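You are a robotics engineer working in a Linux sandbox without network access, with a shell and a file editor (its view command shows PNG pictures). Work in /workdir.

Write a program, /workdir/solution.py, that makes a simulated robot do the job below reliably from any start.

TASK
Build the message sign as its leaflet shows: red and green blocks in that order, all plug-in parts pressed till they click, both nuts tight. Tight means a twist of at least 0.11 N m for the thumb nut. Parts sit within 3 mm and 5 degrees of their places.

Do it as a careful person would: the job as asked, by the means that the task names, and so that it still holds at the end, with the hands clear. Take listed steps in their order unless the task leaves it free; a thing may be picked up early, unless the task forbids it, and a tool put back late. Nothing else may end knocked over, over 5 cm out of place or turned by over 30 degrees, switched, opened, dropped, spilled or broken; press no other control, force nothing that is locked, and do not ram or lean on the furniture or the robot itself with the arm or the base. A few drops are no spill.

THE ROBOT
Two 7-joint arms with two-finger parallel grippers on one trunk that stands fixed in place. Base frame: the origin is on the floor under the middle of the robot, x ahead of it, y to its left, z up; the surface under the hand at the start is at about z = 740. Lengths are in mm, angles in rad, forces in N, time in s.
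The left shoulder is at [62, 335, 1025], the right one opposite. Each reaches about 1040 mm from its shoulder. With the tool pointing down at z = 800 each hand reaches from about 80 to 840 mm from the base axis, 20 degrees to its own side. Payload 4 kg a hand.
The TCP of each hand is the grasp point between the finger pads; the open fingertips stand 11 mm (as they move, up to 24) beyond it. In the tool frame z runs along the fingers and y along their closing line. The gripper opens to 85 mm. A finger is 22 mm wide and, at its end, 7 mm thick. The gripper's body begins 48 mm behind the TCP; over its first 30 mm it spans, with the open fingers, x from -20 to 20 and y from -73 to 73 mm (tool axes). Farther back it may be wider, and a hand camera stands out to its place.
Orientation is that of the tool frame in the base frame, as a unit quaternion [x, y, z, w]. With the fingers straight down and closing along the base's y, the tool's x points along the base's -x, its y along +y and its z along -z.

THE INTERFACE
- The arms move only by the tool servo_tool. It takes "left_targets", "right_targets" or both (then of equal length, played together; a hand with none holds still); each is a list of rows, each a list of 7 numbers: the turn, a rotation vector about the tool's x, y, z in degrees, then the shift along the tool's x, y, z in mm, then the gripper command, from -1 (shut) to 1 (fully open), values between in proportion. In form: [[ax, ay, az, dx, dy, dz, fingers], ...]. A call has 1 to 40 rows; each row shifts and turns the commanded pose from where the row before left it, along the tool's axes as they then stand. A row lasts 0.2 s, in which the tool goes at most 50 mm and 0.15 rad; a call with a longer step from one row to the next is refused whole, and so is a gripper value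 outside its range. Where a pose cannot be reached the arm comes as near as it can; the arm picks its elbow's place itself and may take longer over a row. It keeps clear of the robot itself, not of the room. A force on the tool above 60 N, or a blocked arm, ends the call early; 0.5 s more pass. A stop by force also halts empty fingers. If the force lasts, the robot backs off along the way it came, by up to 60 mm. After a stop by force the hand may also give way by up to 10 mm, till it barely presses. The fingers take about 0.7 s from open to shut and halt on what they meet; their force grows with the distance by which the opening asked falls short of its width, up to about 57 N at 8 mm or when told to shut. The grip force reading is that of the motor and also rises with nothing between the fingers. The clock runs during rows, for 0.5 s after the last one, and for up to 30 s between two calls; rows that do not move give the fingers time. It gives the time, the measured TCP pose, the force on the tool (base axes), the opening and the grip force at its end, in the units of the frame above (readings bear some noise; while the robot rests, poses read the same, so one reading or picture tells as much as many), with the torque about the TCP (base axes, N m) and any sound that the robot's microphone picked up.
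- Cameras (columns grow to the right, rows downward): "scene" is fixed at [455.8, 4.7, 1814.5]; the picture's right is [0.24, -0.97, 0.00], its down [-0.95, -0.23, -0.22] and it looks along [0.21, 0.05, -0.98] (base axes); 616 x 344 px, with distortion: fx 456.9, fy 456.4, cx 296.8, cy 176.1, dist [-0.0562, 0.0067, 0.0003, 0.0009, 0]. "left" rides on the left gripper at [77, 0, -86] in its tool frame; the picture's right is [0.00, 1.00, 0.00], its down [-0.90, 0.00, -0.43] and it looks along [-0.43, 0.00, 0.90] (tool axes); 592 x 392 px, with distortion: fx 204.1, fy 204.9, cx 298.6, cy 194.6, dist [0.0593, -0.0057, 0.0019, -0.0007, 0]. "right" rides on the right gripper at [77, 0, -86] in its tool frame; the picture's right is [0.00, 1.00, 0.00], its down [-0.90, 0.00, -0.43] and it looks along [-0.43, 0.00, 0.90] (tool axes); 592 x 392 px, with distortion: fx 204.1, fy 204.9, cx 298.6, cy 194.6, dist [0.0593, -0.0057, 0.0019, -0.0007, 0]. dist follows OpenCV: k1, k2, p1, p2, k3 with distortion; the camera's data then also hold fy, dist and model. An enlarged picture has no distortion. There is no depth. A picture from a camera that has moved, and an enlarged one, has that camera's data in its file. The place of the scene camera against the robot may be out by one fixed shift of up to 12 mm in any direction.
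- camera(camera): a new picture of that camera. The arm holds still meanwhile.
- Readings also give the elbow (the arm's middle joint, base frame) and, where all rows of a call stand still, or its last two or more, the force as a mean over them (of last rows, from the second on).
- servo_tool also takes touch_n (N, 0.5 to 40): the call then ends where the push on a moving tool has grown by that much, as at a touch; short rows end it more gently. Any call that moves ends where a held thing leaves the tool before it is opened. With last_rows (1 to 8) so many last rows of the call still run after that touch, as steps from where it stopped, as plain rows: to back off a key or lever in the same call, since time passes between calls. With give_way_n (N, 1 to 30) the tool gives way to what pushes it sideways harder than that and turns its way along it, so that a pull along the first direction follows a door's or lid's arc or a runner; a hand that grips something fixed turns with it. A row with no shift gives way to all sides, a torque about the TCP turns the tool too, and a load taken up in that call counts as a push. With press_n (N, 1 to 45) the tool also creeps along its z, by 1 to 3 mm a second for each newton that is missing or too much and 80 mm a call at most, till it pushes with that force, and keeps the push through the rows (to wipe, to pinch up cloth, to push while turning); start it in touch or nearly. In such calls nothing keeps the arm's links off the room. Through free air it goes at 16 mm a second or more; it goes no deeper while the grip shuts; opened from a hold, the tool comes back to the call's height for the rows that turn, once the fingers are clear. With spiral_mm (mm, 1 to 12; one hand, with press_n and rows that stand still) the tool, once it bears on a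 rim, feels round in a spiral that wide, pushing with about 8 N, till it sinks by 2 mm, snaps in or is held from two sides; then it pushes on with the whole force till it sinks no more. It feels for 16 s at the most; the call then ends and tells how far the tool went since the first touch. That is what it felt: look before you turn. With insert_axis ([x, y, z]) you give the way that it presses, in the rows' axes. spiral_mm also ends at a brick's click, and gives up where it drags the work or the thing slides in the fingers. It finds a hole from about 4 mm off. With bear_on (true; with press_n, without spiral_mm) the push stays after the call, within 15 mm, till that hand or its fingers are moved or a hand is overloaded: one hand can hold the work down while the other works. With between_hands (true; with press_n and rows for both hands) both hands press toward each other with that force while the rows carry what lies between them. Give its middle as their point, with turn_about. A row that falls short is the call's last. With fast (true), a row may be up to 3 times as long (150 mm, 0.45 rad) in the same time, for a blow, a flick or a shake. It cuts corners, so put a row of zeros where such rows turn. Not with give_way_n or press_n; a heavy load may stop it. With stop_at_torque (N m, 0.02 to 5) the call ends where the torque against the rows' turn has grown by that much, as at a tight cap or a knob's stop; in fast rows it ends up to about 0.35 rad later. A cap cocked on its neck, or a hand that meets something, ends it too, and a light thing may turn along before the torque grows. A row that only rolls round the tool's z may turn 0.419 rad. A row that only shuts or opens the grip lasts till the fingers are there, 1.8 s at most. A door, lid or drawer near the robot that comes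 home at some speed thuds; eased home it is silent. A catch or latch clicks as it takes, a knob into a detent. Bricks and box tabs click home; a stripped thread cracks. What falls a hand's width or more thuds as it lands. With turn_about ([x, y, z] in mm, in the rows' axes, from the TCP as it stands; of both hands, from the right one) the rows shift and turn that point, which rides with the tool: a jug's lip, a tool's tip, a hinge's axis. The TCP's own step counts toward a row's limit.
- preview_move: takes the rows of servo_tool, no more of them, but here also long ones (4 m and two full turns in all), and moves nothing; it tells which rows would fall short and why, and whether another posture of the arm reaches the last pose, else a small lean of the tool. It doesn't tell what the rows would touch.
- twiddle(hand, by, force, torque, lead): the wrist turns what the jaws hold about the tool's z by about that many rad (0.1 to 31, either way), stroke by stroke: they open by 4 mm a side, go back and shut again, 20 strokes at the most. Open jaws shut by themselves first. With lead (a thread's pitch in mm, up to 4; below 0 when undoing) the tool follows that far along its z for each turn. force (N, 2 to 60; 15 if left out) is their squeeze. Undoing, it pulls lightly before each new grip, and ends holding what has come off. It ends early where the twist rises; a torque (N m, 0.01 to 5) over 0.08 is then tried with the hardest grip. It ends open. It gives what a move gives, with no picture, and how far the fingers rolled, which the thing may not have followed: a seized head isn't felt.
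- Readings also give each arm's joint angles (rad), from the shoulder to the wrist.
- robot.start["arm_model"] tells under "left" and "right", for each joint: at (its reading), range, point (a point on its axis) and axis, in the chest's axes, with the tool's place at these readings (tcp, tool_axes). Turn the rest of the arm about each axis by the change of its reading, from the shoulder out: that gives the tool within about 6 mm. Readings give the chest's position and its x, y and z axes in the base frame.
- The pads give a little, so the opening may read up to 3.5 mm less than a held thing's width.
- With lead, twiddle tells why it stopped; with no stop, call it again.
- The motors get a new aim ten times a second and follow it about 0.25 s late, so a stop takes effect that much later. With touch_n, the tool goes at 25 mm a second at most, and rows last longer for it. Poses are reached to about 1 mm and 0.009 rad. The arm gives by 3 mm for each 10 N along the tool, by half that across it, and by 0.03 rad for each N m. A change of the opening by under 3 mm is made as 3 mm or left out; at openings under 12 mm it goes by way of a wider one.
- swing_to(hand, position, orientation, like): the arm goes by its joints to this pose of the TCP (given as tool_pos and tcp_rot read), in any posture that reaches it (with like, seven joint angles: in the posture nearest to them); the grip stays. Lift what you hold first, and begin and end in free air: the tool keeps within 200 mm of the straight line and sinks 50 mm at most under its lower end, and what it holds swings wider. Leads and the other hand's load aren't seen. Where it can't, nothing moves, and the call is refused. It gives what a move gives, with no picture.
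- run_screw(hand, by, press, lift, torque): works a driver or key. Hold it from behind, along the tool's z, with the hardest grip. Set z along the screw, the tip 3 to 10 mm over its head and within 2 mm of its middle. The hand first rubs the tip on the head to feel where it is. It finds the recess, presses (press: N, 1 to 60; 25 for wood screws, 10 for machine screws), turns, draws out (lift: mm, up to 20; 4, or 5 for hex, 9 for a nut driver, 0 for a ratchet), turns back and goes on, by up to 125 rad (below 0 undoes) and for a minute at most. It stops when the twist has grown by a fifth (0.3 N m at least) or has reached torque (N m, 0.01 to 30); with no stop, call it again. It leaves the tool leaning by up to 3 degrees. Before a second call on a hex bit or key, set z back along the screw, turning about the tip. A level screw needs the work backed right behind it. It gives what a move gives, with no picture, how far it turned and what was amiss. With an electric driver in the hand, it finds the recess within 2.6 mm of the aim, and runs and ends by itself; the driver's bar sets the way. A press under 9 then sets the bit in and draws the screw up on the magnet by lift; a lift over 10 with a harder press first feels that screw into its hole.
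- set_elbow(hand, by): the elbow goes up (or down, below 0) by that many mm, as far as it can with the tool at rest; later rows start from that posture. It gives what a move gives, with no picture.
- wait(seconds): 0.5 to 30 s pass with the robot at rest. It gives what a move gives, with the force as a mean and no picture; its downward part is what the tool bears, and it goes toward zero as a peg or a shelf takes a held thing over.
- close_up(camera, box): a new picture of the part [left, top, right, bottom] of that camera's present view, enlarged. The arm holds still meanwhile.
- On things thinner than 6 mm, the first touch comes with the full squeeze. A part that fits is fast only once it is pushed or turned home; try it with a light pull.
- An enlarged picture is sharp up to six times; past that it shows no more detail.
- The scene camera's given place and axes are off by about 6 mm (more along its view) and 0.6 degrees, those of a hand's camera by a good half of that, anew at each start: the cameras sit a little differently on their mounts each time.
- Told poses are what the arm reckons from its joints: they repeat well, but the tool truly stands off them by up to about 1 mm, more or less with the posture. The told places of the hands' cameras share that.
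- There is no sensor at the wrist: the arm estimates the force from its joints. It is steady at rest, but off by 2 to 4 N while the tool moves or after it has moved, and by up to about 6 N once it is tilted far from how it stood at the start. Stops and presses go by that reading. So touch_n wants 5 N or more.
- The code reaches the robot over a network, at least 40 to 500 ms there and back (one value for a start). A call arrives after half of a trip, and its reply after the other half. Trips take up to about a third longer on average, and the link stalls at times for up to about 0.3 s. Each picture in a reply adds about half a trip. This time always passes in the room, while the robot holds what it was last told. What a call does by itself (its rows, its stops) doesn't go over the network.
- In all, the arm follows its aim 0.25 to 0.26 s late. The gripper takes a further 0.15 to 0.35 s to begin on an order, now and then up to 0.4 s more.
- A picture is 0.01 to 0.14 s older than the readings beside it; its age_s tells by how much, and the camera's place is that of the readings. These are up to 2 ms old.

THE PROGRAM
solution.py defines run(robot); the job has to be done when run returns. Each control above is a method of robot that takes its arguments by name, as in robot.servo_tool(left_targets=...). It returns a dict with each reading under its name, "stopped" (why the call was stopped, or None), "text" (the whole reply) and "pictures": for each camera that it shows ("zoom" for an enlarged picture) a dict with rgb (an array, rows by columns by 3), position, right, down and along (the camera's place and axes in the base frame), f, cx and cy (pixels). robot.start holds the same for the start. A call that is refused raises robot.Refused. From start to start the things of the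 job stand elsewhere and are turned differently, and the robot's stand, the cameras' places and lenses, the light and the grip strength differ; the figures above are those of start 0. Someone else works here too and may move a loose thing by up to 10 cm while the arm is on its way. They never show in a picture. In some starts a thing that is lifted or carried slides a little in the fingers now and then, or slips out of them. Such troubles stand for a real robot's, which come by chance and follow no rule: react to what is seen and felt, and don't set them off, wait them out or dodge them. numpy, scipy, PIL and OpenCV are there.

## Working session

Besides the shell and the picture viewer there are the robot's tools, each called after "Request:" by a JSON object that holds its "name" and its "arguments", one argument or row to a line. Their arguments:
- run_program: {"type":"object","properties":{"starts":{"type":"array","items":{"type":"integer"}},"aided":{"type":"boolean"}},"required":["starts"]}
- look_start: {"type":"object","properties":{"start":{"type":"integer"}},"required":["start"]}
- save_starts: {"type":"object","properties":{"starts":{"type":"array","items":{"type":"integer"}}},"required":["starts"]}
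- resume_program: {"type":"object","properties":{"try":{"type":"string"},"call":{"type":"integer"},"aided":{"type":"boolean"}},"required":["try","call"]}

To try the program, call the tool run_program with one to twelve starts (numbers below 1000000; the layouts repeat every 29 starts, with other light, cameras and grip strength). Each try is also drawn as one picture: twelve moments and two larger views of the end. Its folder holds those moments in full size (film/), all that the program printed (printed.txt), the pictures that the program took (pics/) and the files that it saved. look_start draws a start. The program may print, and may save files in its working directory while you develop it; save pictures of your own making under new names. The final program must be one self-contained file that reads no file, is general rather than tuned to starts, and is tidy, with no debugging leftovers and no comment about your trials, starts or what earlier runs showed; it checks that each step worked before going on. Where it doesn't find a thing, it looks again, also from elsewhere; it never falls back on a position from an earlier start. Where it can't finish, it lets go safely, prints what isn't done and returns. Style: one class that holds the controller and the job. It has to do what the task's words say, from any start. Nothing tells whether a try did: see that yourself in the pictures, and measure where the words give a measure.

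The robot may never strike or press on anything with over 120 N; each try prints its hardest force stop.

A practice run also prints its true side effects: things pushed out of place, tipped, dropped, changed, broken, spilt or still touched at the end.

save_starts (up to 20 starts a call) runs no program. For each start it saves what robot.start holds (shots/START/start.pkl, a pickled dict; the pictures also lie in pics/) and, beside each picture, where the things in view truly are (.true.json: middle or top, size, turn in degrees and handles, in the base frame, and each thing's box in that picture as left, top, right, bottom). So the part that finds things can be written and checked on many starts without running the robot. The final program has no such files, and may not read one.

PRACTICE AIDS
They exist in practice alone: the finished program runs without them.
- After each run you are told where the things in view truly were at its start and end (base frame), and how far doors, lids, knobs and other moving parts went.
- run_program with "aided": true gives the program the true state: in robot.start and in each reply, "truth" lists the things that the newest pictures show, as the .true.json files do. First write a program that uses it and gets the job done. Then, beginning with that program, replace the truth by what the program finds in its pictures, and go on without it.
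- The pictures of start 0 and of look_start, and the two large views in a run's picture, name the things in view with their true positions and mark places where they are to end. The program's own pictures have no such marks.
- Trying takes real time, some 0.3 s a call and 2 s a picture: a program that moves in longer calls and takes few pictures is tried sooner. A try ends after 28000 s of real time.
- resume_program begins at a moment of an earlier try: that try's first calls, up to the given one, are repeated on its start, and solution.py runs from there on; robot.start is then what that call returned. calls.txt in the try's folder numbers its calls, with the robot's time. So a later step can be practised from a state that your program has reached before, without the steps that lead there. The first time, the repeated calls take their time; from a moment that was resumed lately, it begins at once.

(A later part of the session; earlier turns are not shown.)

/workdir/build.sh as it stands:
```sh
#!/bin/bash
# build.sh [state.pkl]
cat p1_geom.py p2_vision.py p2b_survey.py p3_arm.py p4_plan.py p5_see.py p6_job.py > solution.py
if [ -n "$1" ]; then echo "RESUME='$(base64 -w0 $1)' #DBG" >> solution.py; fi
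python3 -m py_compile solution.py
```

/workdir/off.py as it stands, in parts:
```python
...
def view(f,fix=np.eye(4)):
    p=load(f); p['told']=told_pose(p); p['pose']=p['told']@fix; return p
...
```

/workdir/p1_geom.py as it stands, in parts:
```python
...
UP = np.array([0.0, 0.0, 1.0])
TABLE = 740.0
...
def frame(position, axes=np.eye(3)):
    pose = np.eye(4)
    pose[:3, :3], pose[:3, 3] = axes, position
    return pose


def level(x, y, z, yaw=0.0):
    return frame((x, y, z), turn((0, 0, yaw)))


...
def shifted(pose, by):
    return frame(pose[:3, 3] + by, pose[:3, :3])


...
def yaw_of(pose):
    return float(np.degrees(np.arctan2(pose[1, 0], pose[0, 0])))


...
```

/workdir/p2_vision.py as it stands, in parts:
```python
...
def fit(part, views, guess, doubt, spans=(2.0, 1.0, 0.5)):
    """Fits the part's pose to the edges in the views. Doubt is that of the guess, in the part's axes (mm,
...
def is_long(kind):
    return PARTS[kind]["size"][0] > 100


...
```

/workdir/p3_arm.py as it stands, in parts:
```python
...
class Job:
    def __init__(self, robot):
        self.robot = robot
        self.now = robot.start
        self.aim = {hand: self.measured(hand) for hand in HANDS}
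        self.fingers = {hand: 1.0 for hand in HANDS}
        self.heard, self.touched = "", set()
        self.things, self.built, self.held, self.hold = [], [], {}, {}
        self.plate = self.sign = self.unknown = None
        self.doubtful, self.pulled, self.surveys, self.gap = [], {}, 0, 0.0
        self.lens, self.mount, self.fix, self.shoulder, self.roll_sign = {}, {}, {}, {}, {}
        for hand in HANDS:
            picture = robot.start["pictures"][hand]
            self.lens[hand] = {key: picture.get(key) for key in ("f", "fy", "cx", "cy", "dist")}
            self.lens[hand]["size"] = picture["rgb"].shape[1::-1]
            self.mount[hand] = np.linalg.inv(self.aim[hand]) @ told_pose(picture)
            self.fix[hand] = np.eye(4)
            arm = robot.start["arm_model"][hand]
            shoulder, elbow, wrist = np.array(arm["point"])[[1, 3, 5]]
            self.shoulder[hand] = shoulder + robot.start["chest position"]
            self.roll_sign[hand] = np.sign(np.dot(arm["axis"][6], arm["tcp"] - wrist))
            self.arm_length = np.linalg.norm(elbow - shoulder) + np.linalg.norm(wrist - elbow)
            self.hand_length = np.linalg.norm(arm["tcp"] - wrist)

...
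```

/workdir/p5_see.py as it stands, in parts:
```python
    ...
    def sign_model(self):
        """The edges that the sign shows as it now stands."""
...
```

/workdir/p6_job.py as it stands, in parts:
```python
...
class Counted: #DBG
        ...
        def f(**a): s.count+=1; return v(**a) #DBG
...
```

```bash
cd /workdir && cat p4_plan.py p5_see.py
```

```text
    def cloud(self, *without):
        """Points on top of all that stands on the table."""
        placed = [(thing.kind, thing.pose) for thing in self.things if thing not in without]
        placed += [(kind, self.seat(kind, x)) for kind, x in self.built]
        return np.vstack([self.unknown] + [apply(pose, TOPS[kind]) for kind, pose in placed])

    def seat(self, kind, x, turned=0.0):
        return self.sign @ level(x, 0, PARTS[kind]["seat"], turned)

    def merit(self, hand, pose, opening, cloud):
        """How well a pose suits a hand: above zero if it is in reach and clear of things."""
        if not self.reaches(hand, pose, 9):
            return -1.0
        room = clearance(cloud, pose, hand_boxes(opening)) - 1
        ease = min(self.slack(hand, pose), 50) / 25 + 1 - abs(self.winding(hand, pose)) / 155
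        return min(room, 7) + ease if room > 0 else -1.0

    def best_grasp(self, hand, pose, ways, cloud):
        """The best of some ways (the part's turn, the tool on it, the width to hold) to take a part, or None."""
        plans = [Grasp(self.merit(hand, pose @ spin(yaw) @ tool, width + spare, cloud) - cost - lean_of(tool) / 15,
                       hand, yaw, tool, width, width + spare)
                 for yaw, tool, width in ways for spare, cost in ((14, 0), (8, 0.5))]
        return max((plan for plan in plans if plan.merit > -1), key=lambda plan: plan.merit, default=None)

    def plan_direct(self, kind, pose, x, cloud):
        """The best grasp with which one hand can both take a part and fit it, and the part's turn in the sign."""
        part, tool, plans = PARTS[kind], grasp_of(kind), []
        for hand in HANDS:
            for turned in (0, 180) if kind != "nut" else range(0, 360, 30):
                fitting = self.seat(kind, x, turned) @ tool
                yaws = (0, 180) if part["period"] else range(0, 360, 15)
                if is_long(kind):
                    yaws = [turned + 180 * (kind != "board" and abs(wrap(yaw_of(pose) - yaw_of(self.sign))) > 90)]
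                ease = self.merit(hand, fitting, part["width"] + 8, cloud if is_long(kind) else self.unknown)
                if ease > 0 and self.reaches(hand, fitting, 20):
                    grasp = self.best_grasp(hand, pose, [(yaw, tool, part["width"]) for yaw in yaws], cloud)
                    plans += [(grasp.merit + ease, grasp, turned)] if grasp else []
        return max(plans, key=lambda plan: plan[0], default=None)

    def free_spots(self, cloud):
        """Places on the bare mat, the roomiest first."""
        spots = level_grid((420, -480), (720, 480), TABLE, 20).reshape(-1, 3)
        room = cKDTree(cloud[:, :2]).query(spots[:, :2])[0]
        order = np.argsort(np.linalg.norm(spots[:, :2] - (560, 0), axis=1) / 25 - np.minimum(room, 60))
        return spots[order][room[order] > 36]

    def plan_shift(self, thing, suits):
        """A grasp on a small part, leaning if need be, and a free place for it that suits."""
        kind, cloud = thing.kind, self.cloud(thing)
        length, width, _ = PARTS[kind]["size"]
        tips = 3.5 if kind == "card" else PARTS[kind]["tips"]
        ways = [(yaw, grasp_at(0, tips + 8 * np.sin(np.radians(lean)), across, lean), across)
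                for yaw in range(0, 360, 90 if PARTS[kind]["period"] else 30) for lean in (0, 15, 25, 35, 45)
                for across in [length if yaw % 180 else width]]
        grasps = filter(None, (self.best_grasp(hand, thing.pose, ways, cloud) for hand in HANDS))
        for grasp in sorted(grasps, key=lambda grasp: -grasp.merit):
            for spot in self.free_spots(cloud):
                for yaw in (0, 90, -90):
                    place = level(*spot, yaw)
                    if self.merit(grasp.hand, place @ grasp.tool, grasp.opening, cloud) > 6 \
                            and suits(place @ spin(-grasp.yaw), cloud):
                        return grasp, place
        return None

    def pulls(self, thing):
        """The shifts that bring a long part within reach of the hand on its side, shortest first."""
        hand = "left" if thing.pose[1, 3] > self.plate.pose[1, 3] else "right"
        tools = [thing.pose @ spin(end) @ grasp_of(thing.kind) for end in (0, 180)]
        shifts = sorted((np.array((x, y, 0)) for x in range(0, -160, -6) for y in range(-60, 61, 20)), key=np.linalg.norm)
        return [shift for shift in shifts if any(self.reaches(hand, shifted(tool, shift), 20) for tool in tools)]

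    def plan_plate(self, cloud):
        """The nearest place for the plate where every seat is in easy reach and that leaves room to pull far parts
        nearer: the grasp (None if it can stay), the place, and the space that it needs."""
        plate, tool = self.plate, grasp_of("plate")
        cloud = np.vstack([cloud] + [apply(thing.pose, TOPS[thing.kind]) + shift for thing in self.things
                                     if PARTS[thing.kind]["lies"] for shift in self.pulls(thing)[:1]])
        seats = ((STUD, HANDS), (19, HANDS), (-19, HANDS), (-STUD, HANDS), (66, ["left"]), (-66, ["right"]))

        def suits(pose, slack):
            return all(max(self.slack(hand, pose @ frame((x, 0, 35), DOWN)) for hand in hands) > slack for x, hands in seats)

        if suits(plate.pose, 30) and clearance(cloud, plate.pose, SWEEP["plate"]) > 10:
            return None, plate.pose, []
        shifts = sorted(((x, y) for x in range(0, -200, -10) for y in range(-120, 121, 15)), key=np.linalg.norm)
        for room, slack in ((24, 40), (12, 30)):
            for place in (level(*(plate.pose[:2, 3] + shift), TABLE, yaw) for shift in shifts for yaw in (90, 84, 96)):
                if suits(place, slack) and clearance(cloud, place, SWEEP["plate"]) > room:
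                    for hand, end in (("left", 0), ("right", 180), ("left", 180), ("right", 0)):
                        grasp = self.best_grasp(hand, plate.pose, [(end, tool, 58)], cloud)
                        if grasp and self.merit(hand, place @ spin(end) @ tool, grasp.opening, cloud) > 0:
                            return grasp, place, [(place, SWEEP["plate"]), (place @ spin(end) @ tool, hand_boxes(72))]
        return None

    def rail_grasps(self, rest):
        """Ways to hold a rest by the near end of a rail, which stands out from under the part on it."""
        near = rest.pose @ spin(-90 if np.sin(np.radians(yaw_of(rest.pose))) > 0 else 90)
        for lean in (15, 22, 30):
            tilt = np.radians(lean)
            for y in (-RAIL, RAIL):
                tool = level(0, y, 0) @ grasp_at(-28.5 - 11 * np.cos(tilt), 1.5 + 11 * np.sin(tilt), 10, lean)
                for hand in HANDS:
                    if self.reaches(hand, near @ tool):
                        yield hand, np.linalg.inv(rest.pose) @ near @ tool

    def plan_pull(self, thing, rest, cloud):
        """The shortest pull on a rest that lets a hand take its part: hand, grasp, shift and the space it needs."""
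        for shift in self.pulls(thing):
            way = [shifted(rest.pose, share * shift) for share in np.linspace(0, 1, 6)]
            if min(clearance(cloud, pose, SWEEP["rest"]) for pose in way[1:]) > 6 \
                    and self.plan_direct(thing.kind, shifted(thing.pose, shift), 0, cloud):
                for hand, tool in self.rail_grasps(rest):
                    space = [(pose @ tool, hand_boxes(24)) for pose in way]
                    if min(clearance(cloud, *step) for step in space) > 4:
                        return hand, tool, shift, space + [(pose, SWEEP["rest"]) for pose in way]
        return None

    def scan(self):
        """Views of the whole table from above; each scan is taken from a little elsewhere."""
        x, y = ((625, 0), (570, -60), (610, 50))[self.surveys % 3]
        self.surveys += 1
        views = []
        for hand, yaw, places in (("right", 90, (-450, -280, -110, 20)), ("left", -90, (380, 210, 40))):
            for place in places:
                self.travel(hand, tool_pose((x, place + y, 1000), yaw, leaning(0, 8)))
                views.append(dict(self.shoot(hand, box=(0.12, 0, 0.88, 0.77)), hand=hand))
        return views

    def take_stock(self, views, wanted):
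        """Lists the wanted parts that the views show, and notes what else stands on the table."""
        views = [dict(view, pose=view["told"] @ self.fix[view["hand"]]) for view in views]
        maps = table_maps(views)
        things = [thing for thing in self.things if thing in self.pulled or thing.kind == "rest" and "board" not in wanted]
        taken = footprint("plate", self.sign, 4) if self.built else np.zeros(GRID.shape[:2], bool)
        for kind in ("surround", "plate", "board", "bezel", "window"):
            pose = find_long(kind, views, taken) if kind in wanted else None
            if pose is not None:
                things.append(Thing(kind, pose))
                taken |= footprint(kind, pose, 4)
                if PARTS[kind]["lies"] and not self.nearest("rest", pose, things):
                    things.append(Thing("rest", shifted(pose, -14 * UP)))
        for kind in SMALL:
            likeness = maps[kind] * ~taken
            for place in self.doubtful:
                likeness[np.linalg.norm(GRID[..., :2] - place, axis=2) < 25] *= 0.5
            for place, _ in zip(peaks(likeness), range(wanted.count(kind))):
                things.append(Thing(kind, level(*place, TABLE)))
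                if PARTS[kind]["period"]:
                    above = min(views, key=lambda view: np.linalg.norm(view["pose"][:2, 3] - place))
                    things[-1].pose = search(OUTLINES[kind], [above], things[-1].pose, (14, 14), range(0, 180, 6), 1.0)[0]
                taken |= np.linalg.norm(GRID[..., :2] - place, axis=2) < SMALL[kind][0] + 4
        known = morph(taken, cv2.MORPH_DILATE, 11)
        for thing in things:
            known |= footprint(thing.kind, thing.pose, 14)
        self.things, self.unknown = things, unknown_things(maps, known)
        self.plate = next((thing for thing in things if thing.kind == "plate"), self.plate)
        print('stock',[(t.kind,*t.pose[:2,3].round().astype(int).tolist(),round(yaw_of(t.pose))) for t in things]) #DBG
        return maps

    @staticmethod
    def nearest(kind, pose, things):
        near = [thing for thing in things if thing.kind == kind and distance(thing.pose, pose) < 60]
        return min(near, key=lambda thing: distance(thing.pose, pose), default=None)

    def read_leaflet(self, maps):
        """The order of the blocks, read from the leaflet that stands behind the parts."""
        back = self.unknown[self.unknown[:, 2] > TABLE + 15]
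        paper = back[at_cells(maps["paper"], back) > 0.5]
        middle = np.median(paper[:, 1]) if len(paper) else 0.0
        foot = back[np.abs(back[:, 1] - middle) < 120, 0].min(initial=1000)
        for aside, span in ((-50, 340), (60, 300), (-140, 280), (0, 420)):
            hand = "left" if middle + aside > 0 else "right"
            point = np.array((foot + 40, middle + aside, TABLE + 45))
            self.travel(hand, self.viewpoint(hand, point, span, 180, 8, leaning(0, 55)))
            view = self.shoot(hand, box=(0.18, 0, 0.82, 0.62))
            order = read_strip(view, view["f"] / span)
            if order:
                return order
        raise Trouble("the leaflet could not be read")

    def is_free(self, hand, pose, cloud):
        return self.reaches(hand, pose) and clearance(cloud, pose, hand_boxes(85)) > 15

    def calibration_poses(self, hand, block):
        top, cloud = block.pose[:3, 3] + 14 * UP, self.cloud()
        ahead = self.outward(hand, top)
        poses = [self.viewpoint(hand, top, span, 180 + ahead + roll, tilt, leaning(ahead, lean))
                 for roll, span, tilt, lean in CALIBRATION]
        return [pose for pose in poses if self.is_free(hand, pose, cloud)]

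    def calibrate(self, hand, block):
        """Finds how the camera sits on its hand from views of one block from all sides."""
        part, views, marks, guess = PARTS[block.kind], [], [], block.pose
        dots = around((0, 0, 14), 17)
        for pose in self.calibration_poses(hand, block):
            self.travel(hand, pose)
            view = self.shoot(hand, around(guess[:3, 3] + 14 * UP, 38))
            rough, _ = search(part, [view], guess, (18, 18), np.arange(0, 90, 3), 0.5)
            rough = level(*rough[:3, 3], yaw_of(guess) + wrap(yaw_of(rough) - yaw_of(guess), 90))
            pose, agree, _ = fit(part, [view], rough, (3, 3, 3, 2, 2, 3), spans=(1.0, 0.6, 0.4))
            if agree > 0.7:
                guess = guess if views else level(*pose[:2, 3], TABLE, yaw_of(pose))
                views.append(view)
                marks.append(project(view, apply(pose, dots)))
        if len(views) < 6:
            print('calib few',len(views)) #DBG
            return False

        def misses(x):
            fix, place = frame(x[:3], turn(x[3:6])), level(x[6], x[7], TABLE, x[8])
            return np.concatenate([(project(dict(view, pose=view["told"] @ fix), apply(place, dots)) - mark).ravel()
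                                   * distance(view["told"], place) / view["f"]
                                   for view, mark in zip(views, marks)] + [x[:3] / 30, x[3:6] / 4])

        best = least_squares(misses, [0] * 6 + [*guess[:2, 3], yaw_of(guess)], loss="soft_l1", f_scale=0.3)
        print('calib',hand,len(views),best.x.round(2),np.abs(best.fun).max().round(2),best.fun.std().round(2)) #DBG
        if np.percentile(np.abs(best.fun), 90) > 0.8:
            return False
        self.fix[hand] = frame(best.x[:3], turn(best.x[3:6]))
        return True

    def viewpoints(self, kind, pose):
        """Free poses from which a part shows well, each from another side. A block is seen across a corner."""
        top, cloud, options = pose[:3, 3] + PARTS[kind]["size"][2] * UP, self.cloud(), []
        block = kind in ("red", "green")
        for hand in HANDS:
            ahead = self.outward(hand, top)
            for lean, roll, tilt in product((0, 15, 30, 45), range(-120, 121, 15), (15, 34) if block else (15,)):
                tool = self.viewpoint(hand, top, 270 if is_long(kind) else 185, 180 + ahead + roll, tilt, leaning(ahead, lean))
                eye = (tool @ self.mount[hand])[:3, 3] - top
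                side = np.degrees(np.arctan2(eye[1], eye[0]))
                slant = np.degrees(np.arccos(eye[2] / np.linalg.norm(eye)))
                cost = abs(slant - (36 if block else 12)) + lean / 8 + abs(roll) / 30 + distance(tool, self.aim[hand]) / 60
                if block:
                    cost += abs(wrap(side - yaw_of(pose) - 45, 90))
                if is_long(kind):
                    cost += abs(wrap(180 + ahead + roll - yaw_of(pose) - 90, 180)) / 2
                options.append((cost, side, hand, tool))
        used = []
        for _, side, hand, tool in sorted(options, key=lambda option: option[0]):
            if len(used) < 3 and all(abs(wrap(side - other)) > 50 for other in used) and self.is_free(hand, tool, cloud):
                used.append(side)
                yield hand, tool

    def inspect(self, thing):
        """Looks closely at a part where it was last seen, and corrects its pose."""
        kind = thing.kind
        for hand, tool in self.viewpoints(kind, thing.pose):
            self.travel(hand, tool, 85)
            view = self.shoot(hand, apply(thing.pose, corners(kind, 32)))
            pose, shows = locate(kind, view, thing.pose, 24, 6 if is_long(kind) else PARTS[kind]["period"] / 2)
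            if shows > SHOWS:
                thing.pose = pose
                if kind == "board" and locate(kind, view, pose @ spin(180), 3, 0)[1] > shows + 0.03:
                    thing.pose = pose @ spin(180)
                if kind not in ("red", "green"):
                    return
                labelled = by_label(view, pose)
                if labelled is not None:
                    thing.pose = labelled
                    return
        self.doubtful.append(thing.pose[:2, 3])
        raise Trouble(f"the {NAMES[kind]} is not where it was seen")

    def sign_model(self):
        """The edges that the sign shows as it now stands."""
        kinds = [kind for kind, _ in self.built]
        top = next((kind for kind in ("bezel", "surround", "board") if kind in kinds), "plate")
        part = PARTS[top]
        edges = edges_in((1, 0, -1), outline(0, 0, 24, 344, 58, 24)) if top == "surround" else part["edges"]
        edges = edges + part["seat"] * np.eye(9)[2]
        for kind, x in self.built:
            if top == "board" and not is_long(kind):
                own = PARTS[kind]["edges"][::7] + (x, 0, PARTS[kind]["seat"], *[0] * 6)
                edges = np.vstack([edges[np.abs(edges[:, 0] - x) > PARTS[kind]["size"][0] / 2], own])
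        return dict(part, edges=edges, size=(*part["size"][:2], part["seat"] + part["size"][2]))

    def refit_sign(self, view):
        """Corrects the sign's pose from a view, and tells whether it was there."""
        boxes = [body(kind, shifted(self.seat(kind, x), -UP)) for kind, x in self.built if not is_long(kind)]
        sign, agree, left = fit(self.sign_model(), [dict(view, boxes=view["boxes"] + boxes)], self.sign, (2, 2, 0.7, 0.1, 0.1, 0.3))
        print('  sign',round(agree,2),sign[:3,3].round(2),round(yaw_of(sign),2),left[:3].round(2)) #DBG
        if agree > 0.5:
            self.sign = sign
        return agree > 0.5

    def find_sign(self, hand):
        """Looks for the sign all round the place where it was."""
        kind = "surround" if ("surround", 0) in self.built else "plate"
        outer = dict(PARTS[kind], edges=PARTS[kind]["edges"][:len(outline(0, 0, 0, 344, 58))])
        last = level(*self.sign[:2, 3], TABLE, yaw_of(self.sign))
        for aside in (0, 60, -60):
            spot = self.viewpoint(hand, last[:3, 3] + (0, aside, 0), 330, 180, 0, leaning(0, 15))
            self.travel(hand, self.raised(hand, spot, 0))
            view = self.shoot(hand, apply(last, corners("plate", 130)))
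            pose, shows = locate(kind, view, shifted(last, UP * PARTS[kind]["seat"]), 115, 20, outer)
            self.sign = level(*pose[:2, 3], TABLE, yaw_of(pose))
            if shows > 0.3 and self.refit_sign(view):
                return
        self.sign = last
        raise Trouble("the sign is not where it was")

    def sight(self, hand, x):
        """Measures in one picture how the part sits in the fingers and where the sign stands."""
        kind = self.held[hand].kind
        part, pose = PARTS[kind], self.measured(hand) @ self.hold[hand]
        goal = corners("plate", 8) if is_long(kind) else around((x, 0, 18), 60)
        view = self.shoot(hand, np.vstack([apply(pose, corners(kind, 12)), apply(self.sign, goal)]))
        doubt = (2, 0.7, 1.5, 0.7, 2, 0.4) if is_long(kind) else (2, 0.5, 1, 1, 3, 1 if part["period"] else 0.01)
        guess = view["tool"] @ self.hold[hand]
        pose, agree, left = fit(part, [view], guess, doubt)
        ch=np.linalg.inv(guess) @ pose; print('  held',round(agree,2),ch[:3,3].round(2),turn_of(ch[:3,:3]).round(2)) #DBG
        if agree < 0.4:
            raise Trouble(f"the {NAMES[kind]} has shifted in the fingers")
        self.hold[hand] = np.linalg.inv(view["tool"]) @ pose
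        return self.refit_sign(dict(view, boxes=view["boxes"] + [body(kind, pose)]))

    def check(self, hand, kind, x):
        """How far a fitted part stands above its seat; it has to be in its place otherwise."""
        seat = self.seat(kind, x)
        yaw = 180 if is_long(kind) else yaw_and_lean(self.aim[hand])[0]
        spot = self.viewpoint(hand, seat[:3, 3], 250 if is_long(kind) else 170, yaw, 25, leaning(0, 15 * is_long(kind)))
        self.travel(hand, self.raised(hand, spot, 0), 85)
        view = self.shoot(hand, apply(seat, corners(kind, 30)))
        pose, agree, _ = fit(PARTS[kind], [view], seat, (2, 2, 2, 2, 2, 2))
        miss = np.linalg.inv(seat) @ pose
        print('  CHECK',kind,round(agree,2),miss[:3,3].round(2),turn_of(miss[:3,:3]).round(2)) #DBG
        return agree > 0.4 and np.linalg.norm(miss[:3, 3]) < 3, miss[2, 3]
```

```bash
cd /workdir && cat p6_job.py
```

```text
    def pick(self, thing, grasp):
        """Takes a part up, after a last look at it from the hand."""
        kind, hand, tool = thing.kind, grasp.hand, spin(grasp.yaw) @ grasp.tool
        hover = thing.pose @ tool @ frame((0, 0, -130 if is_long(kind) else -65))
        self.travel(hand, self.raised(hand, hover, 0), grasp.opening)
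        pose, shows = locate(kind, self.shoot(hand, apply(thing.pose, corners(kind, 20))), thing.pose, 8, 3)
        if shows < SHOWS:
            raise Trouble(f"the {NAMES[kind]} is no longer there")
        thing.pose, goal = pose, pose @ tool
        self.move(hand, self.raised(hand, goal, goal[2, 3] + 22))
        self.move(hand, goal, step=5, touch_n=10)
        actual = np.linalg.inv(pose @ spin(grasp.yaw)) @ self.measured(hand)
        print('pick',kind,hand,round(grasp.merit,1),round(lean_of(tool)),(actual-grasp.tool)[:3,3].round(1),self.now['stopped']) #DBG
        if distance(actual, grasp.tool) > 3 or not -4.5 < self.grip(hand, 0) - grasp.width < 2:
            self.let_go(hand, grasp.opening)
            raise Trouble(f"the fingers missed the {NAMES[kind]}")
        self.things.remove(thing)
        self.held[hand], self.gap = thing, self.now[hand + "_finger_gap"]
        self.hold[hand] = np.linalg.inv(frame(actual[:3, 3] * (1, 0, 1), grasp.tool[:3, :3]))
        self.move(hand, self.raised(hand, goal, goal[2, 3] + 22), step=12)

    def carry(self, hand, pose):
        """Takes the held part to a pose, and makes sure that it is still held."""
        self.travel(hand, pose @ np.linalg.inv(self.hold[hand]))
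        if abs(self.now[hand + "_finger_gap"] - self.gap) > 3:
            raise Trouble(f"the {NAMES[self.held[hand].kind]} slipped")

    def let_go(self, hand, opening):
        self.grip(hand, opening)
        self.held.pop(hand, None)
        self.rise(hand, self.aim[hand][2, 3] + 30)

    def put_down(self, hand, place):
        thing = self.held[hand]
        self.carry(hand, shifted(place, 22 * UP))
        self.move(hand, shifted(place, -6 * UP) @ np.linalg.inv(self.hold[hand]), step=3, touch_n=5)
        self.move(hand, shifted(self.aim[hand], UP))
        thing.pose = place
        self.things.append(thing)
        self.let_go(hand, self.gap + 10)

    def shift(self, thing, suits):
        """Sets a small part down at a place that suits."""
        self.inspect(thing)
        plan = self.plan_shift(thing, suits)
        if not plan:
            raise Trouble(f"the {NAMES[thing.kind]} cannot be taken where it lies")
        grasp, place = plan
        self.pick(thing, grasp)
        self.put_down(grasp.hand, place)
        thing.pose = place @ spin(-grasp.yaw)

    def with_room(self, planner, *without):
        """The planner's plan, for which small parts are moved out of its way if there is none without that."""
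        small = [thing for thing in self.things if thing.kind in SMALL and thing not in without]
        plan = planner(self.cloud(*without))
        if not plan:
            plan = planner(self.cloud(*without, *small))
            if not plan:
                raise Trouble("there is no room to work")

            def room(kind, pose):
                return min([clearance(apply(pose, TOPS[kind]), *step) for step in plan[-1]], default=30)

            for thing in small:
                if room(thing.kind, thing.pose) < 8:
                    self.shift(thing, lambda pose, _: room(thing.kind, pose) > 25)
        return plan

    def drag(self, rest, hand, tool, goal):
        """Slides a rest over the table to a pose by the end of a rail."""
        self.travel(hand, rest.pose @ tool @ frame((0, 0, -110)), 24)
        view = self.shoot(hand, apply(rest.pose, corners("rest", 25)))
        view["boxes"] += [body(thing.kind, thing.pose) for thing in self.things if PARTS[thing.kind]["lies"]]
        pose, shows = locate("rest", view, rest.pose, 14, 6)
        if shows < 0.3:
            raise Trouble("the rest is no longer there")
        rest.pose = pose
        self.move(hand, pose @ tool @ frame((0, 0, -25)))
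        arrived = self.move(hand, pose @ tool, step=4, touch_n=8)
        print('drag',hand,arrived,(self.measured(hand)-pose@tool)[:3,3].round(1)) #DBG
        gripped = distance(self.measured(hand), pose @ tool) < 3 and 5 < self.grip(hand, 0) < 13
        if gripped:
            self.move(hand, goal @ tool, step=4, touch_n=15)
            print('   ',self.now['stopped'],self.now[hand+'_finger_gap'],self.now[hand+'_ft_force']) #DBG
            moved = self.measured(hand) @ np.linalg.inv(tool)
            rest.pose = level(*moved[:2, 3], TABLE, yaw_of(moved))
        self.grip(hand, 24)
        self.move(hand, self.aim[hand] @ frame((0, 0, -30)))
        if not gripped:
            raise Trouble("the fingers missed the rest")

    def pull_nearer(self, thing):
        rest = self.nearest("rest", thing.pose, self.things)
        if not rest:
            raise Trouble(f"the {NAMES[thing.kind]} is out of reach")
        hand, tool, shift, _ = self.with_room(lambda cloud: self.plan_pull(thing, rest, cloud), thing, rest)
        self.pulled.setdefault(rest, (hand, tool, rest.pose))
        on_rest = np.linalg.inv(rest.pose) @ thing.pose
        self.drag(rest, hand, tool, shifted(rest.pose, shift))
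        thing.pose = rest.pose @ on_rest

    def push_back(self):
        for rest, (hand, tool, home) in list(self.pulled.items()):
            if distance(rest.pose, home) > 25:
                self.drag(rest, hand, tool, home)
            del self.pulled[rest]

    def fetch(self, kind, x):
        """Takes up a part for a seat, having brought it nearer if need be. Returns the hand and the part's turn."""

        def plan(thing):
            return self.plan_direct(kind, thing.pose, x, self.cloud(thing))

        def rank(thing):
            return (plan(thing) or [0])[0] - abs(thing.pose[1, 3] - self.seat(kind, x)[1, 3]) / 100

        for _ in range(4):
            thing = max((thing for thing in self.things if thing.kind == kind), key=rank, default=None)
            if not thing:
                raise Trouble(f"no {NAMES[kind]} is in sight")
            if is_long(kind) or plan(thing):
                self.inspect(thing)
            if plan(thing):
                _, grasp, turned = plan(thing)
                self.pick(thing, grasp)
                return grasp.hand, turned
            if is_long(kind):
                self.pull_nearer(thing)
            else:
                self.shift(thing, lambda pose, cloud: self.plan_direct(kind, pose, x, cloud))
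        raise Trouble(f"the {NAMES[kind]} cannot be brought within reach")

    def lower(self, hand, x, turned, hover, start, end, leeway):
        """Lines the held part up over its seat and lowers it, anew if it meets something too early."""
        kind = self.held[hand].kind

        def tool(height):
            return shifted(self.seat(kind, x, turned), height * UP) @ np.linalg.inv(self.hold[hand])

        for _ in range(5):
            self.carry(hand, self.seat(kind, x, turned) @ frame(hover))
            if not self.sight(hand, x):
                self.find_sign(hand)
                continue
            self.move(hand, tool(max(start + 14, hover[2] - 18)))
            self.settle(hand, tool(start))
            self.move(hand, tool(end), step=3, touch_n=6)
            short = self.measured(hand)[2, 3] - tool(end)[2, 3]
            print('lower',kind,hand,round(short,2),np.round(self.now[hand+'_ft_force'],1),(self.measured(hand)-tool(end))[:2,3].round(2),notes(self.heard)[:0],'snap' in self.heard) #DBG
            if short < leeway:
                return
            self.move(hand, tool(start + 10), step=10)
        raise Trouble(f"the {NAMES[kind]} does not go in")

    def lay_plate(self):
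        if self.plate not in self.things:
            raise Trouble("no back plate is in sight")
        self.inspect(self.plate)
        grasp, place, _ = self.with_room(self.plan_plate, self.plate)
        if grasp:
            self.pick(self.plate, grasp)
            self.put_down(grasp.hand, place @ spin(grasp.yaw))
            self.plate.pose = place
            self.inspect(self.plate)
        self.things.remove(self.plate)
        self.sign = self.plate.pose

    def stack(self, kind):
        """Lowers a long part over both studs, till it is nearly down or the fingertips would be in the way."""
        hand, turned = self.fetch(kind, 0)
        clear = STUD_TOP - PARTS[kind]["seat"]
        nearer = 78 * np.sign(np.sin(np.radians(yaw_of(self.sign) + turned)))
        self.lower(hand, 0, turned, (0, nearer, clear + 12), clear + 2, 1 - min(0, PARTS[kind]["tips"]) * (kind != "board"), 2.5)
        self.let_go(hand, PARTS[kind]["width"] + 10)
        if not self.check(hand, kind, 0)[0]:
            print('NOT SEEN IN PLACE',kind) #DBG

    def plug(self, kind, x):
        """Plugs a small part into the board and presses it till it clicks."""
        hand, turned = self.fetch(kind, x)
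        self.lower(hand, x, turned, (-20, 0, 42), 11, -1, 3.5)
        clicked = "snap" in self.heard
        for force in (25, 45):
            if not clicked:
                self.move(hand, rest=6, press_n=force)
                clicked = "snap" in self.heard
                print('  press',force,clicked,np.round(self.now[hand+'_ft_force'],1)) #DBG
        for _ in range(3):
            if not clicked and not self.now["stopped"]:
                self.move(hand, shifted(self.aim[hand], -3 * UP), rest=3)
                clicked = "snap" in self.heard
                print('  push',clicked,np.round(self.now[hand+'_ft_force'],1)) #DBG
        self.move(hand, rest=6, press_n=2)
        self.let_go(hand, PARTS[kind]["width"] + 8)
        if not self.check(hand, kind, x)[0] or not clicked:
            print('NOT SEEN IN PLACE',kind,clicked) #DBG

    def screw(self, x):
        """Sets a thumb nut on its stud and turns it tight."""
        hand, turned = self.fetch("nut", x)
        self.lower(hand, x, turned, (-30, 0, 25), 13, 0, 8)
        st=lambda t: print('  ',t,(np.linalg.inv(self.seat("nut",x))@self.measured(hand)@self.hold[hand])[:3,3],self.now[hand+'_ft_force'],self.now[hand+'_torque'],notes(self.now['text'])) #DBG
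        st('touch'); self.shoot(hand) #DBG
        for _ in range(3):
            self.now = self.robot.twiddle(hand=hand, by=31, lead=1.0, torque=0.18)
            st('tw'); self.shoot(hand) #DBG
            if "twist" in self.now["text"] or "tight" in self.now["text"]:
                break
        self.aim[hand] = self.measured(hand)
        self.let_go(hand, 40)
        self.check(hand, "nut", x)

    def recover(self, wanted):
        """Empties the hands and looks over the table again."""
        for hand in list(self.held):
            if abs(self.now[hand + "_finger_gap"] - self.gap) > 8:
                self.let_go(hand, 85)
                continue
            cloud, kind = self.cloud(), self.held[hand].kind
            if is_long(kind):
                places = [self.held[hand].pose @ spin(end) for end in (0, 180)]
                places.sort(key=lambda place: angle(place, self.measured(hand) @ self.hold[hand]))
            else:
                places = [level(*spot, yaw) for spot in self.free_spots(cloud) for yaw in (0, 90, -90)]
            self.put_down(hand, next(place for place in places if is_long(kind)
                                     or self.merit(hand, place @ np.linalg.inv(self.hold[hand]), 60, cloud) > 0))
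        if wanted:
            self.take_stock(self.scan(), wanted)

    def prepare(self):
        """Surveys the table, reads the leaflet and calibrates both cameras. Returns the steps of the build."""
        for hand in ("right", "left"):
            self.park(hand)
        views = self.scan()
        order = self.read_leaflet(self.take_stock(views, [*NAMES]))
        print("Blocks from left to right:", ", ".join(order))
        steps = [("plate", 0), ("board", 0), *zip(order, SLOTS), ("buzzer", END_SLOT), ("card", -END_SLOT),
                 ("surround", 0), ("window", 0), ("bezel", 0), ("nut", STUD), ("nut", -STUD)]
        wanted = [kind for kind, _ in steps]
        self.take_stock(views, wanted)
        for hand in ("right", "left"):
            blocks = [thing for thing in self.things if thing.kind in ("red", "green")]
            blocks.sort(key=lambda block: -len(self.calibration_poses(hand, block)) + abs(self.slack(hand, block.pose @ grasp_of("red")) - 170) / 500)
            if not any(self.calibrate(hand, block) for block in blocks[:4]):
                raise Trouble(f"the {hand} camera could not be calibrated")
        self.take_stock(views, wanted)
        return steps

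    def step(self, kind, x):
        self.push_back()
        if kind == "plate":
            self.lay_plate()
        elif kind == "nut":
            self.screw(x)
        elif is_long(kind):
            self.stack(kind)
        else:
            self.plug(kind, x)
        self.built.append((kind, x))

    def run(self):
        left = []
        try:
            left = self.prepare()
            while left:
                self.snapshot(left) #DBG
                for attempt in range(5):
                    try:
                        self.step(*left[0])
                        break
                    except Trouble as trouble:
                        if attempt == 4:
                            raise
                        print(f"Looking again: {trouble}.")
                        self.recover([kind for kind, _ in left])
                left.pop(0)
            print("The sign is built.")
        except Trouble as trouble:
            print(f"Stopped: {trouble}. Not done: {', '.join(NAMES[kind] for kind, _ in left) or 'the whole sign'}.")
            self.recover([])
        for hand in HANDS:
            self.park(hand)

    def snapshot(self, left): #DBG
        import pickle; print('== step',left[0][0],round(left[0][1]),'t',round(self.now['clock']),'call',self.robot.count) #DBG
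        pickle.dump(({k:v for k,v in self.__dict__.items() if k not in('robot','now','things','plate','pulled','held')},[(t.kind,t.pose,self.pulled.get(t)) for t in self.things],self.plate.pose,left),open(f'state_{self.robot.count}.pkl','wb')) #DBG


class Counted: #DBG
    def __init__(s,r): s.r=r; s.count=0 #DBG
    def __getattr__(s,k): #DBG
        v=getattr(s.r,k) #DBG
        if k in('start','Refused'): return v #DBG
        def f(**a): s.count+=1; return v(**a) #DBG
        return f #DBG
def run(robot):
    np.set_printoptions(suppress=True,precision=2,linewidth=170); robot=Counted(robot) #DBG
    if RESUME: return resume(robot) #DBG
    Job(robot).run()
RESUME=None #DBG
def resume(robot): #DBG
    import pickle,base64; d,things,plate,left=pickle.loads(base64.b64decode(RESUME)); j=Job.__new__(Job); j.__dict__.update(d); j.robot=robot; j.now=robot.start; j.held={}; j.pulled={} #DBG
    j.things=[Thing(k,p) for k,p,_ in things]; j.pulled={t:q[2] for t,q in zip(j.things,things) if q[2]}; j.plate=next((t for t in j.things if t.kind=='plate'),Thing('plate',plate)) #DBG
    j.prepare=lambda: left; j.run() #DBG
```

```bash
cd /workdir && python3 - <<'E'
import re
s=open('p5_see.py').read()
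old=s[s.index("        sign, agree, left = fit(self.sign_model()"):s.index("        print('  sign'")]
new='''        guess = level(*self.sign[:2, 3], TABLE, yaw_of(self.sign))
        sign, agree, left = fit(self.sign_model(), [dict(view, boxes=view["boxes"] + boxes)], guess,
                                (2, 2, 0.3, 0.1, 0.1, 0.3))
'''
s=s.replace(old,new)
old=s[s.index("        doubt = (2, 0.7, 1.5"):s.index("        ch=np.linalg.inv(guess)")]
new='''        doubt = (2, 0.7, 1.5, 0.7, 2, 0.4) if is_long(kind) else (0.5, 0.5, 2, 0.5, 1, 1 if part["period"] else 0.01)
        guess = view["tool"] @ self.taken
        fits = [(slid, *fit(part, [view], shifted(guess, -slid * UP), doubt)) for slid in (0, 3, 6, 9)]
        _, pose, agree, _ = max(fits, key=lambda found: found[2] - found[0] / 300)
        print('    ',[(round(f[2],2),*(np.linalg.inv(guess)@f[1])[[0,2],3].round(1).tolist()) for f in fits]) #DBG
'''
s=s.replace(old,new)
open('p5_see.py','w').write(s)
s=open('p6_job.py').read()
s=s.replace("self.hold[hand] = np.linalg.inv(frame(actual","self.hold[hand] = self.taken = np.linalg.inv(frame(actual")
open('p6_job.py','w').write(s)
s=open('p3_arm.py').read()
s=s.replace("self.plate = self.sign = self.unknown = None","self.plate = self.sign = self.unknown = self.taken = None")
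open('p3_arm.py','w').write(s)
E
ls runs/016_start6/ && ./build.sh runs/016_start6/state_493.pkl
```

```text
calls.txt
film
film.png
pics
printed.txt
solution.py
state_106.pkl
state_168.pkl
state_197.pkl
state_316.pkl
state_384.pkl
state_412.pkl
state_467.pkl
state_493.pkl
state_80.pkl
state_82.pkl
```

Request:
{"name": "resume_program", "arguments": {
  "try": "016_start6",
  "call": 493
}}

```text
start 6: the program crashed; ended at 802 s after 0 calls; force stops 0; side effects: none; picture: runs/019_start6/film.png
truly, at the start (base frame, mm): sign back plate middle [538.0, -100.0, 764.0], turned -85.0 degrees; driver board middle [423.0, 68.0, 758.0], turned -81.0 degrees; sign surround middle [394.0, -294.0, 752.0], turned -97.0 degrees; sign window middle [748.0, 109.0, 755.0], turned -94.0 degrees; sign bezel middle [678.0, -285.0, 756.0], turned -88.0 degrees; green dot matrix block middle [521.0, 174.0, 747.0], turned -32.0 degrees; red dot matrix block middle [560.0, 288.0, 747.0], turned -139.0 degrees; red dot matrix block middle [570.0, -424.0, 747.0], turned -108.0 degrees; green dot matrix block middle [497.0, -402.0, 747.0], turned 121.0 degrees; red dot matrix block middle [658.0, 92.0, 747.0], turned 11.0 degrees; red dot matrix block middle [413.0, 323.0, 747.0], turned -49.0 degrees; controller card middle [658.0, -59.0, 747.0], turned -145.0 degrees; buzzer middle [610.0, -277.0, 748.0], turned -124.0 degrees; thumb nut middle [599.0, -486.0, 747.0], turned -8.0 degrees; thumb nut middle [408.0, -507.0, 747.0], turned -18.0 degrees; parts rest middle [423.0, 68.0, 747.0], turned -81.0 degrees
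truly, at the end (base frame, mm): sign back plate middle [538.0, -100.0, 764.0], turned -85.0 degrees; driver board middle [537.0, -100.0, 756.0], turned -85.0 degrees; sign surround middle [394.0, -294.0, 752.0], turned -97.0 degrees; sign window middle [748.0, 109.0, 755.0], turned -94.0 degrees; sign bezel middle [678.0, -285.0, 756.0], turned -88.0 degrees; green dot matrix block middle [528.0, -3.0, 762.0], turned -85.0 degrees; red dot matrix block middle [536.0, -80.0, 762.0], turned 95.0 degrees; red dot matrix block middle [543.0, -158.0, 762.0], turned -85.0 degrees; green dot matrix block middle [539.0, -119.0, 762.0], turned -85.0 degrees; red dot matrix block middle [532.0, -42.0, 762.0], turned -85.0 degrees; red dot matrix block middle [546.0, -196.0, 762.0], turned -85.0 degrees; controller card middle [658.0, -59.0, 747.0], turned -145.0 degrees; buzzer middle [525.0, 32.0, 762.0], turned -29.0 degrees; thumb nut middle [599.0, -486.0, 747.0], turned -8.0 degrees; thumb nut middle [408.0, -507.0, 747.0], turned -18.0 degrees; parts rest middle [423.0, 68.0, 747.0], turned -81.0 degrees
== step card -132 t 802 call 0
Traceback (most recent call last):
  File "solution.py", line 1343, in run
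    if RESUME: return resume(robot) #DBG
                      ~~~~~~^^^^^^^
  File "solution.py", line 1349, in resume
    j.prepare=lambda: left; j.run() #DBG
                            ~~~~~^^
  File "solution.py", line 1311, in run
    self.snapshot(left) #DBG
    ~~~~~~~~~~~~~^^^^^^
  File "solution.py", line 1331, in snapshot
    pickle.dump(({k:v for k,v in self.__dict__.items() if k not in('robot','now','things','plate','pulled','held')},[(t.kind,t.pose,self.pulled.get(t)) for t in self.things],self.plate.pose,left),open(f'state_{self.robot.count}.pkl','wb')) #DBG
    ~~~~~~~~~~~^^^^^^^^^^^^^^^^^^^^^^^^^^^^^^^^^^^^^^^^^^^^^^^^^^^^^^^^^^^^^^^^^^^^^^^^^^^^^^^^^^^^^^^^^^^^^^^^^^^^^^^^^^^^^^^^^^^^^^^^^^^^^^^^^^^^^^^^^^^^^^^^^^^^^^^^^^^^^^^^^^^^^^^^^^^^^^^^^^^^^^^^^^^^^^^^^^^^^^^^^^^^^^^^^^^^^^^^^^^^^^^^
AttributeError: Can't get local object 'resume.<locals>.<lambda>'
```

```bash
cd /workdir && sed -i "s/k not in('robot','now',/k not in('prepare','robot','now',/" p6_job.py && ./build.sh runs/016_start6/state_493.pkl
```

```text
(no output)
```

Request:
{"name": "resume_program", "arguments": {
  "try": "016_start6",
  "call": 493
}}

```text
start 6: the program ran to its end; ended at 1920 s after 560 calls; force stops 1, the hardest at 65 N; side effects: none; picture: runs/020_start6/film.png
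truly, at the start (base frame, mm): sign back plate middle [538.0, -100.0, 764.0], turned -85.0 degrees; driver board middle [423.0, 68.0, 758.0], turned -81.0 degrees; sign surround middle [394.0, -294.0, 752.0], turned -97.0 degrees; sign window middle [748.0, 109.0, 755.0], turned -94.0 degrees; sign bezel middle [678.0, -285.0, 756.0], turned -88.0 degrees; green dot matrix block middle [521.0, 174.0, 747.0], turned -32.0 degrees; red dot matrix block middle [560.0, 288.0, 747.0], turned -139.0 degrees; red dot matrix block middle [570.0, -424.0, 747.0], turned -108.0 degrees; green dot matrix block middle [497.0, -402.0, 747.0], turned 121.0 degrees; red dot matrix block middle [658.0, 92.0, 747.0], turned 11.0 degrees; red dot matrix block middle [413.0, 323.0, 747.0], turned -49.0 degrees; controller card middle [658.0, -59.0, 747.0], turned -145.0 degrees; buzzer middle [610.0, -277.0, 748.0], turned -124.0 degrees; thumb nut middle [599.0, -486.0, 747.0], turned -8.0 degrees; thumb nut middle [408.0, -507.0, 747.0], turned -18.0 degrees; parts rest middle [423.0, 68.0, 747.0], turned -81.0 degrees
truly, at the end (base frame, mm): sign back plate middle [537.0, -101.0, 764.0], turned -85.0 degrees; driver board middle [537.0, -101.0, 756.0], turned -85.0 degrees; sign surround middle [536.0, -101.0, 760.0], turned -85.0 degrees; sign window middle [536.0, -101.0, 773.0], turned -85.0 degrees; sign bezel middle [536.0, -101.0, 777.0], turned -85.0 degrees; green dot matrix block middle [528.0, -4.0, 762.0], turned -85.0 degrees; red dot matrix block middle [535.0, -82.0, 762.0], turned 95.0 degrees; red dot matrix block middle [542.0, -159.0, 762.0], turned -85.0 degrees; green dot matrix block middle [539.0, -120.0, 762.0], turned -85.0 degrees; red dot matrix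 block middle [531.0, -43.0, 762.0], turned -85.0 degrees; red dot matrix block middle [546.0, -198.0, 762.0], turned -85.0 degrees; controller card middle [549.0, -232.0, 765.0], turned -85.0 degrees; buzzer middle [524.0, 30.0, 762.0], turned -29.0 degrees; thumb nut middle [522.0, 56.0, 787.0], turned 58.0 degrees; thumb nut middle [551.0, -258.0, 787.0], turned 19.0 degrees; power lead middle [519.0, -625.0, 743.0]
02 call 501
  locate nut 0.82 0.64 [ 600.1 -485.2  739.9] 0.0
  locate nut 0.83 0.66 [ 599.6 -485.6  739.9] 0.0
pick nut right 10.0 0 [-0.6  0.1 -0.1] None
     [(0.58, -0.0, -0.2), (0.59, -0.2, -0.5), (0.0, -0.0, -6.0), (0.0, -0.0, -9.0)]
  held 0.59 [-0.22 -0.07 -0.46] [ 0.   -0.07 -0.  ]
  sign 0.7 [ 536.23 -100.4   739.99] 95.35 [0.18 0.25 0.29]
lower nut right 4.67 [ 0.3 -1.3  0.4] [ 0.22 -0.37] [] False
   touch [-0.45 -0.12  4.67] [0.3, -1.3, 0.4] [0.17, -0.17, -0.01] ['stops so far: 1, the hardest at 65 N', "stopped in row 5 (right hand): the force on the tool changed by as much as was asked; the commanded pose now lies on the row's line, as far along as t"]
   tw [-0.64  0.17  3.07] [0.4, -0.7, 1.1] [0.06, -0.2, -0.07] ['stops so far: 1, the hardest at 65 N', 'fingers rolled: 15.708', 'strokes: 6']
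   tw [-0.74 -0.09  1.97] [0.5, -1.7, 0.3] [0.3, -0.07, -0.09] ['stops so far: 1, the hardest at 65 N', 'fingers rolled: 15.708', 'strokes: 6']
   tw [-0.76 -0.32  1.27] [-0.4, -0.9, -0.3] [0.15, -0.25, -0.02] ['stops so far: 1, the hardest at 65 N', 'fingers rolled: 5.62', 'strokes: 4', 'stopped: the twist at the wrist rose to the torque asked for']
  CHECK nut 0.81 [-0.09 -0.14 -1.09] [-0.35 -0.6   0.  ]
== step nut -158 t 1707 call 529
  locate nut 0.83 0.78 [ 407.9 -507.3  739.9] 0.0
  locate nut 0.82 0.89 [ 407.8 -507.3  739.9] 0.0
pick nut right 10.0 0 [ 0.4 -0.   0.1] None
     [(0.82, -0.1, -0.3), (0.86, -0.3, -0.5), (0.31, -0.4, -1.8), (0.0, 0.0, -9.0)]
  held 0.86 [-0.27 -0.28 -0.54] [ 0.02 -0.07 -0.  ]
  sign 0.78 [ 536.09 -100.37  740.12] 95.4 [0.13 0.29 0.27]
lower nut right 4.27 [-0.1 -0.7  0.4] [ 0.49 -0.72] [] False
   touch [-0.92 -0.5   4.27] [-0.1, -0.7, 0.4] [-0.03, -0.03, -0.2] ['stops so far: 1, the hardest at 65 N', "stopped in row 5 (right hand): the force on the tool changed by as much as was asked; the commanded pose now lies on the row's line, as far along as t"]
   tw [-0.82 -1.68  3.48] [0.0, 0.2, 0.6] [0.08, -0.03, -0.05] ['stops so far: 1, the hardest at 65 N', 'fingers rolled: 16.057', 'strokes: 6']
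   tw [-0.66 -0.81  3.68] [-1.0, 1.2, 0.1] [-0.15, -0.26, -0.07] ['stops so far: 1, the hardest at 65 N', 'fingers rolled: 15.708', 'strokes: 6']
   tw [-0.03 -1.03  2.77] [-0.4, -0.7, 0.6] [0.07, -0.18, -0.15] ['stops so far: 1, the hardest at 65 N', 'fingers rolled: 5.62', 'strokes: 4', 'stopped: the twist at the wrist rose to the torque asked for']
  CHECK nut 0.92 [-0.63 -0.34 -0.59] [ 0.14 -0.55 -0.  ]
The sign is built.
```

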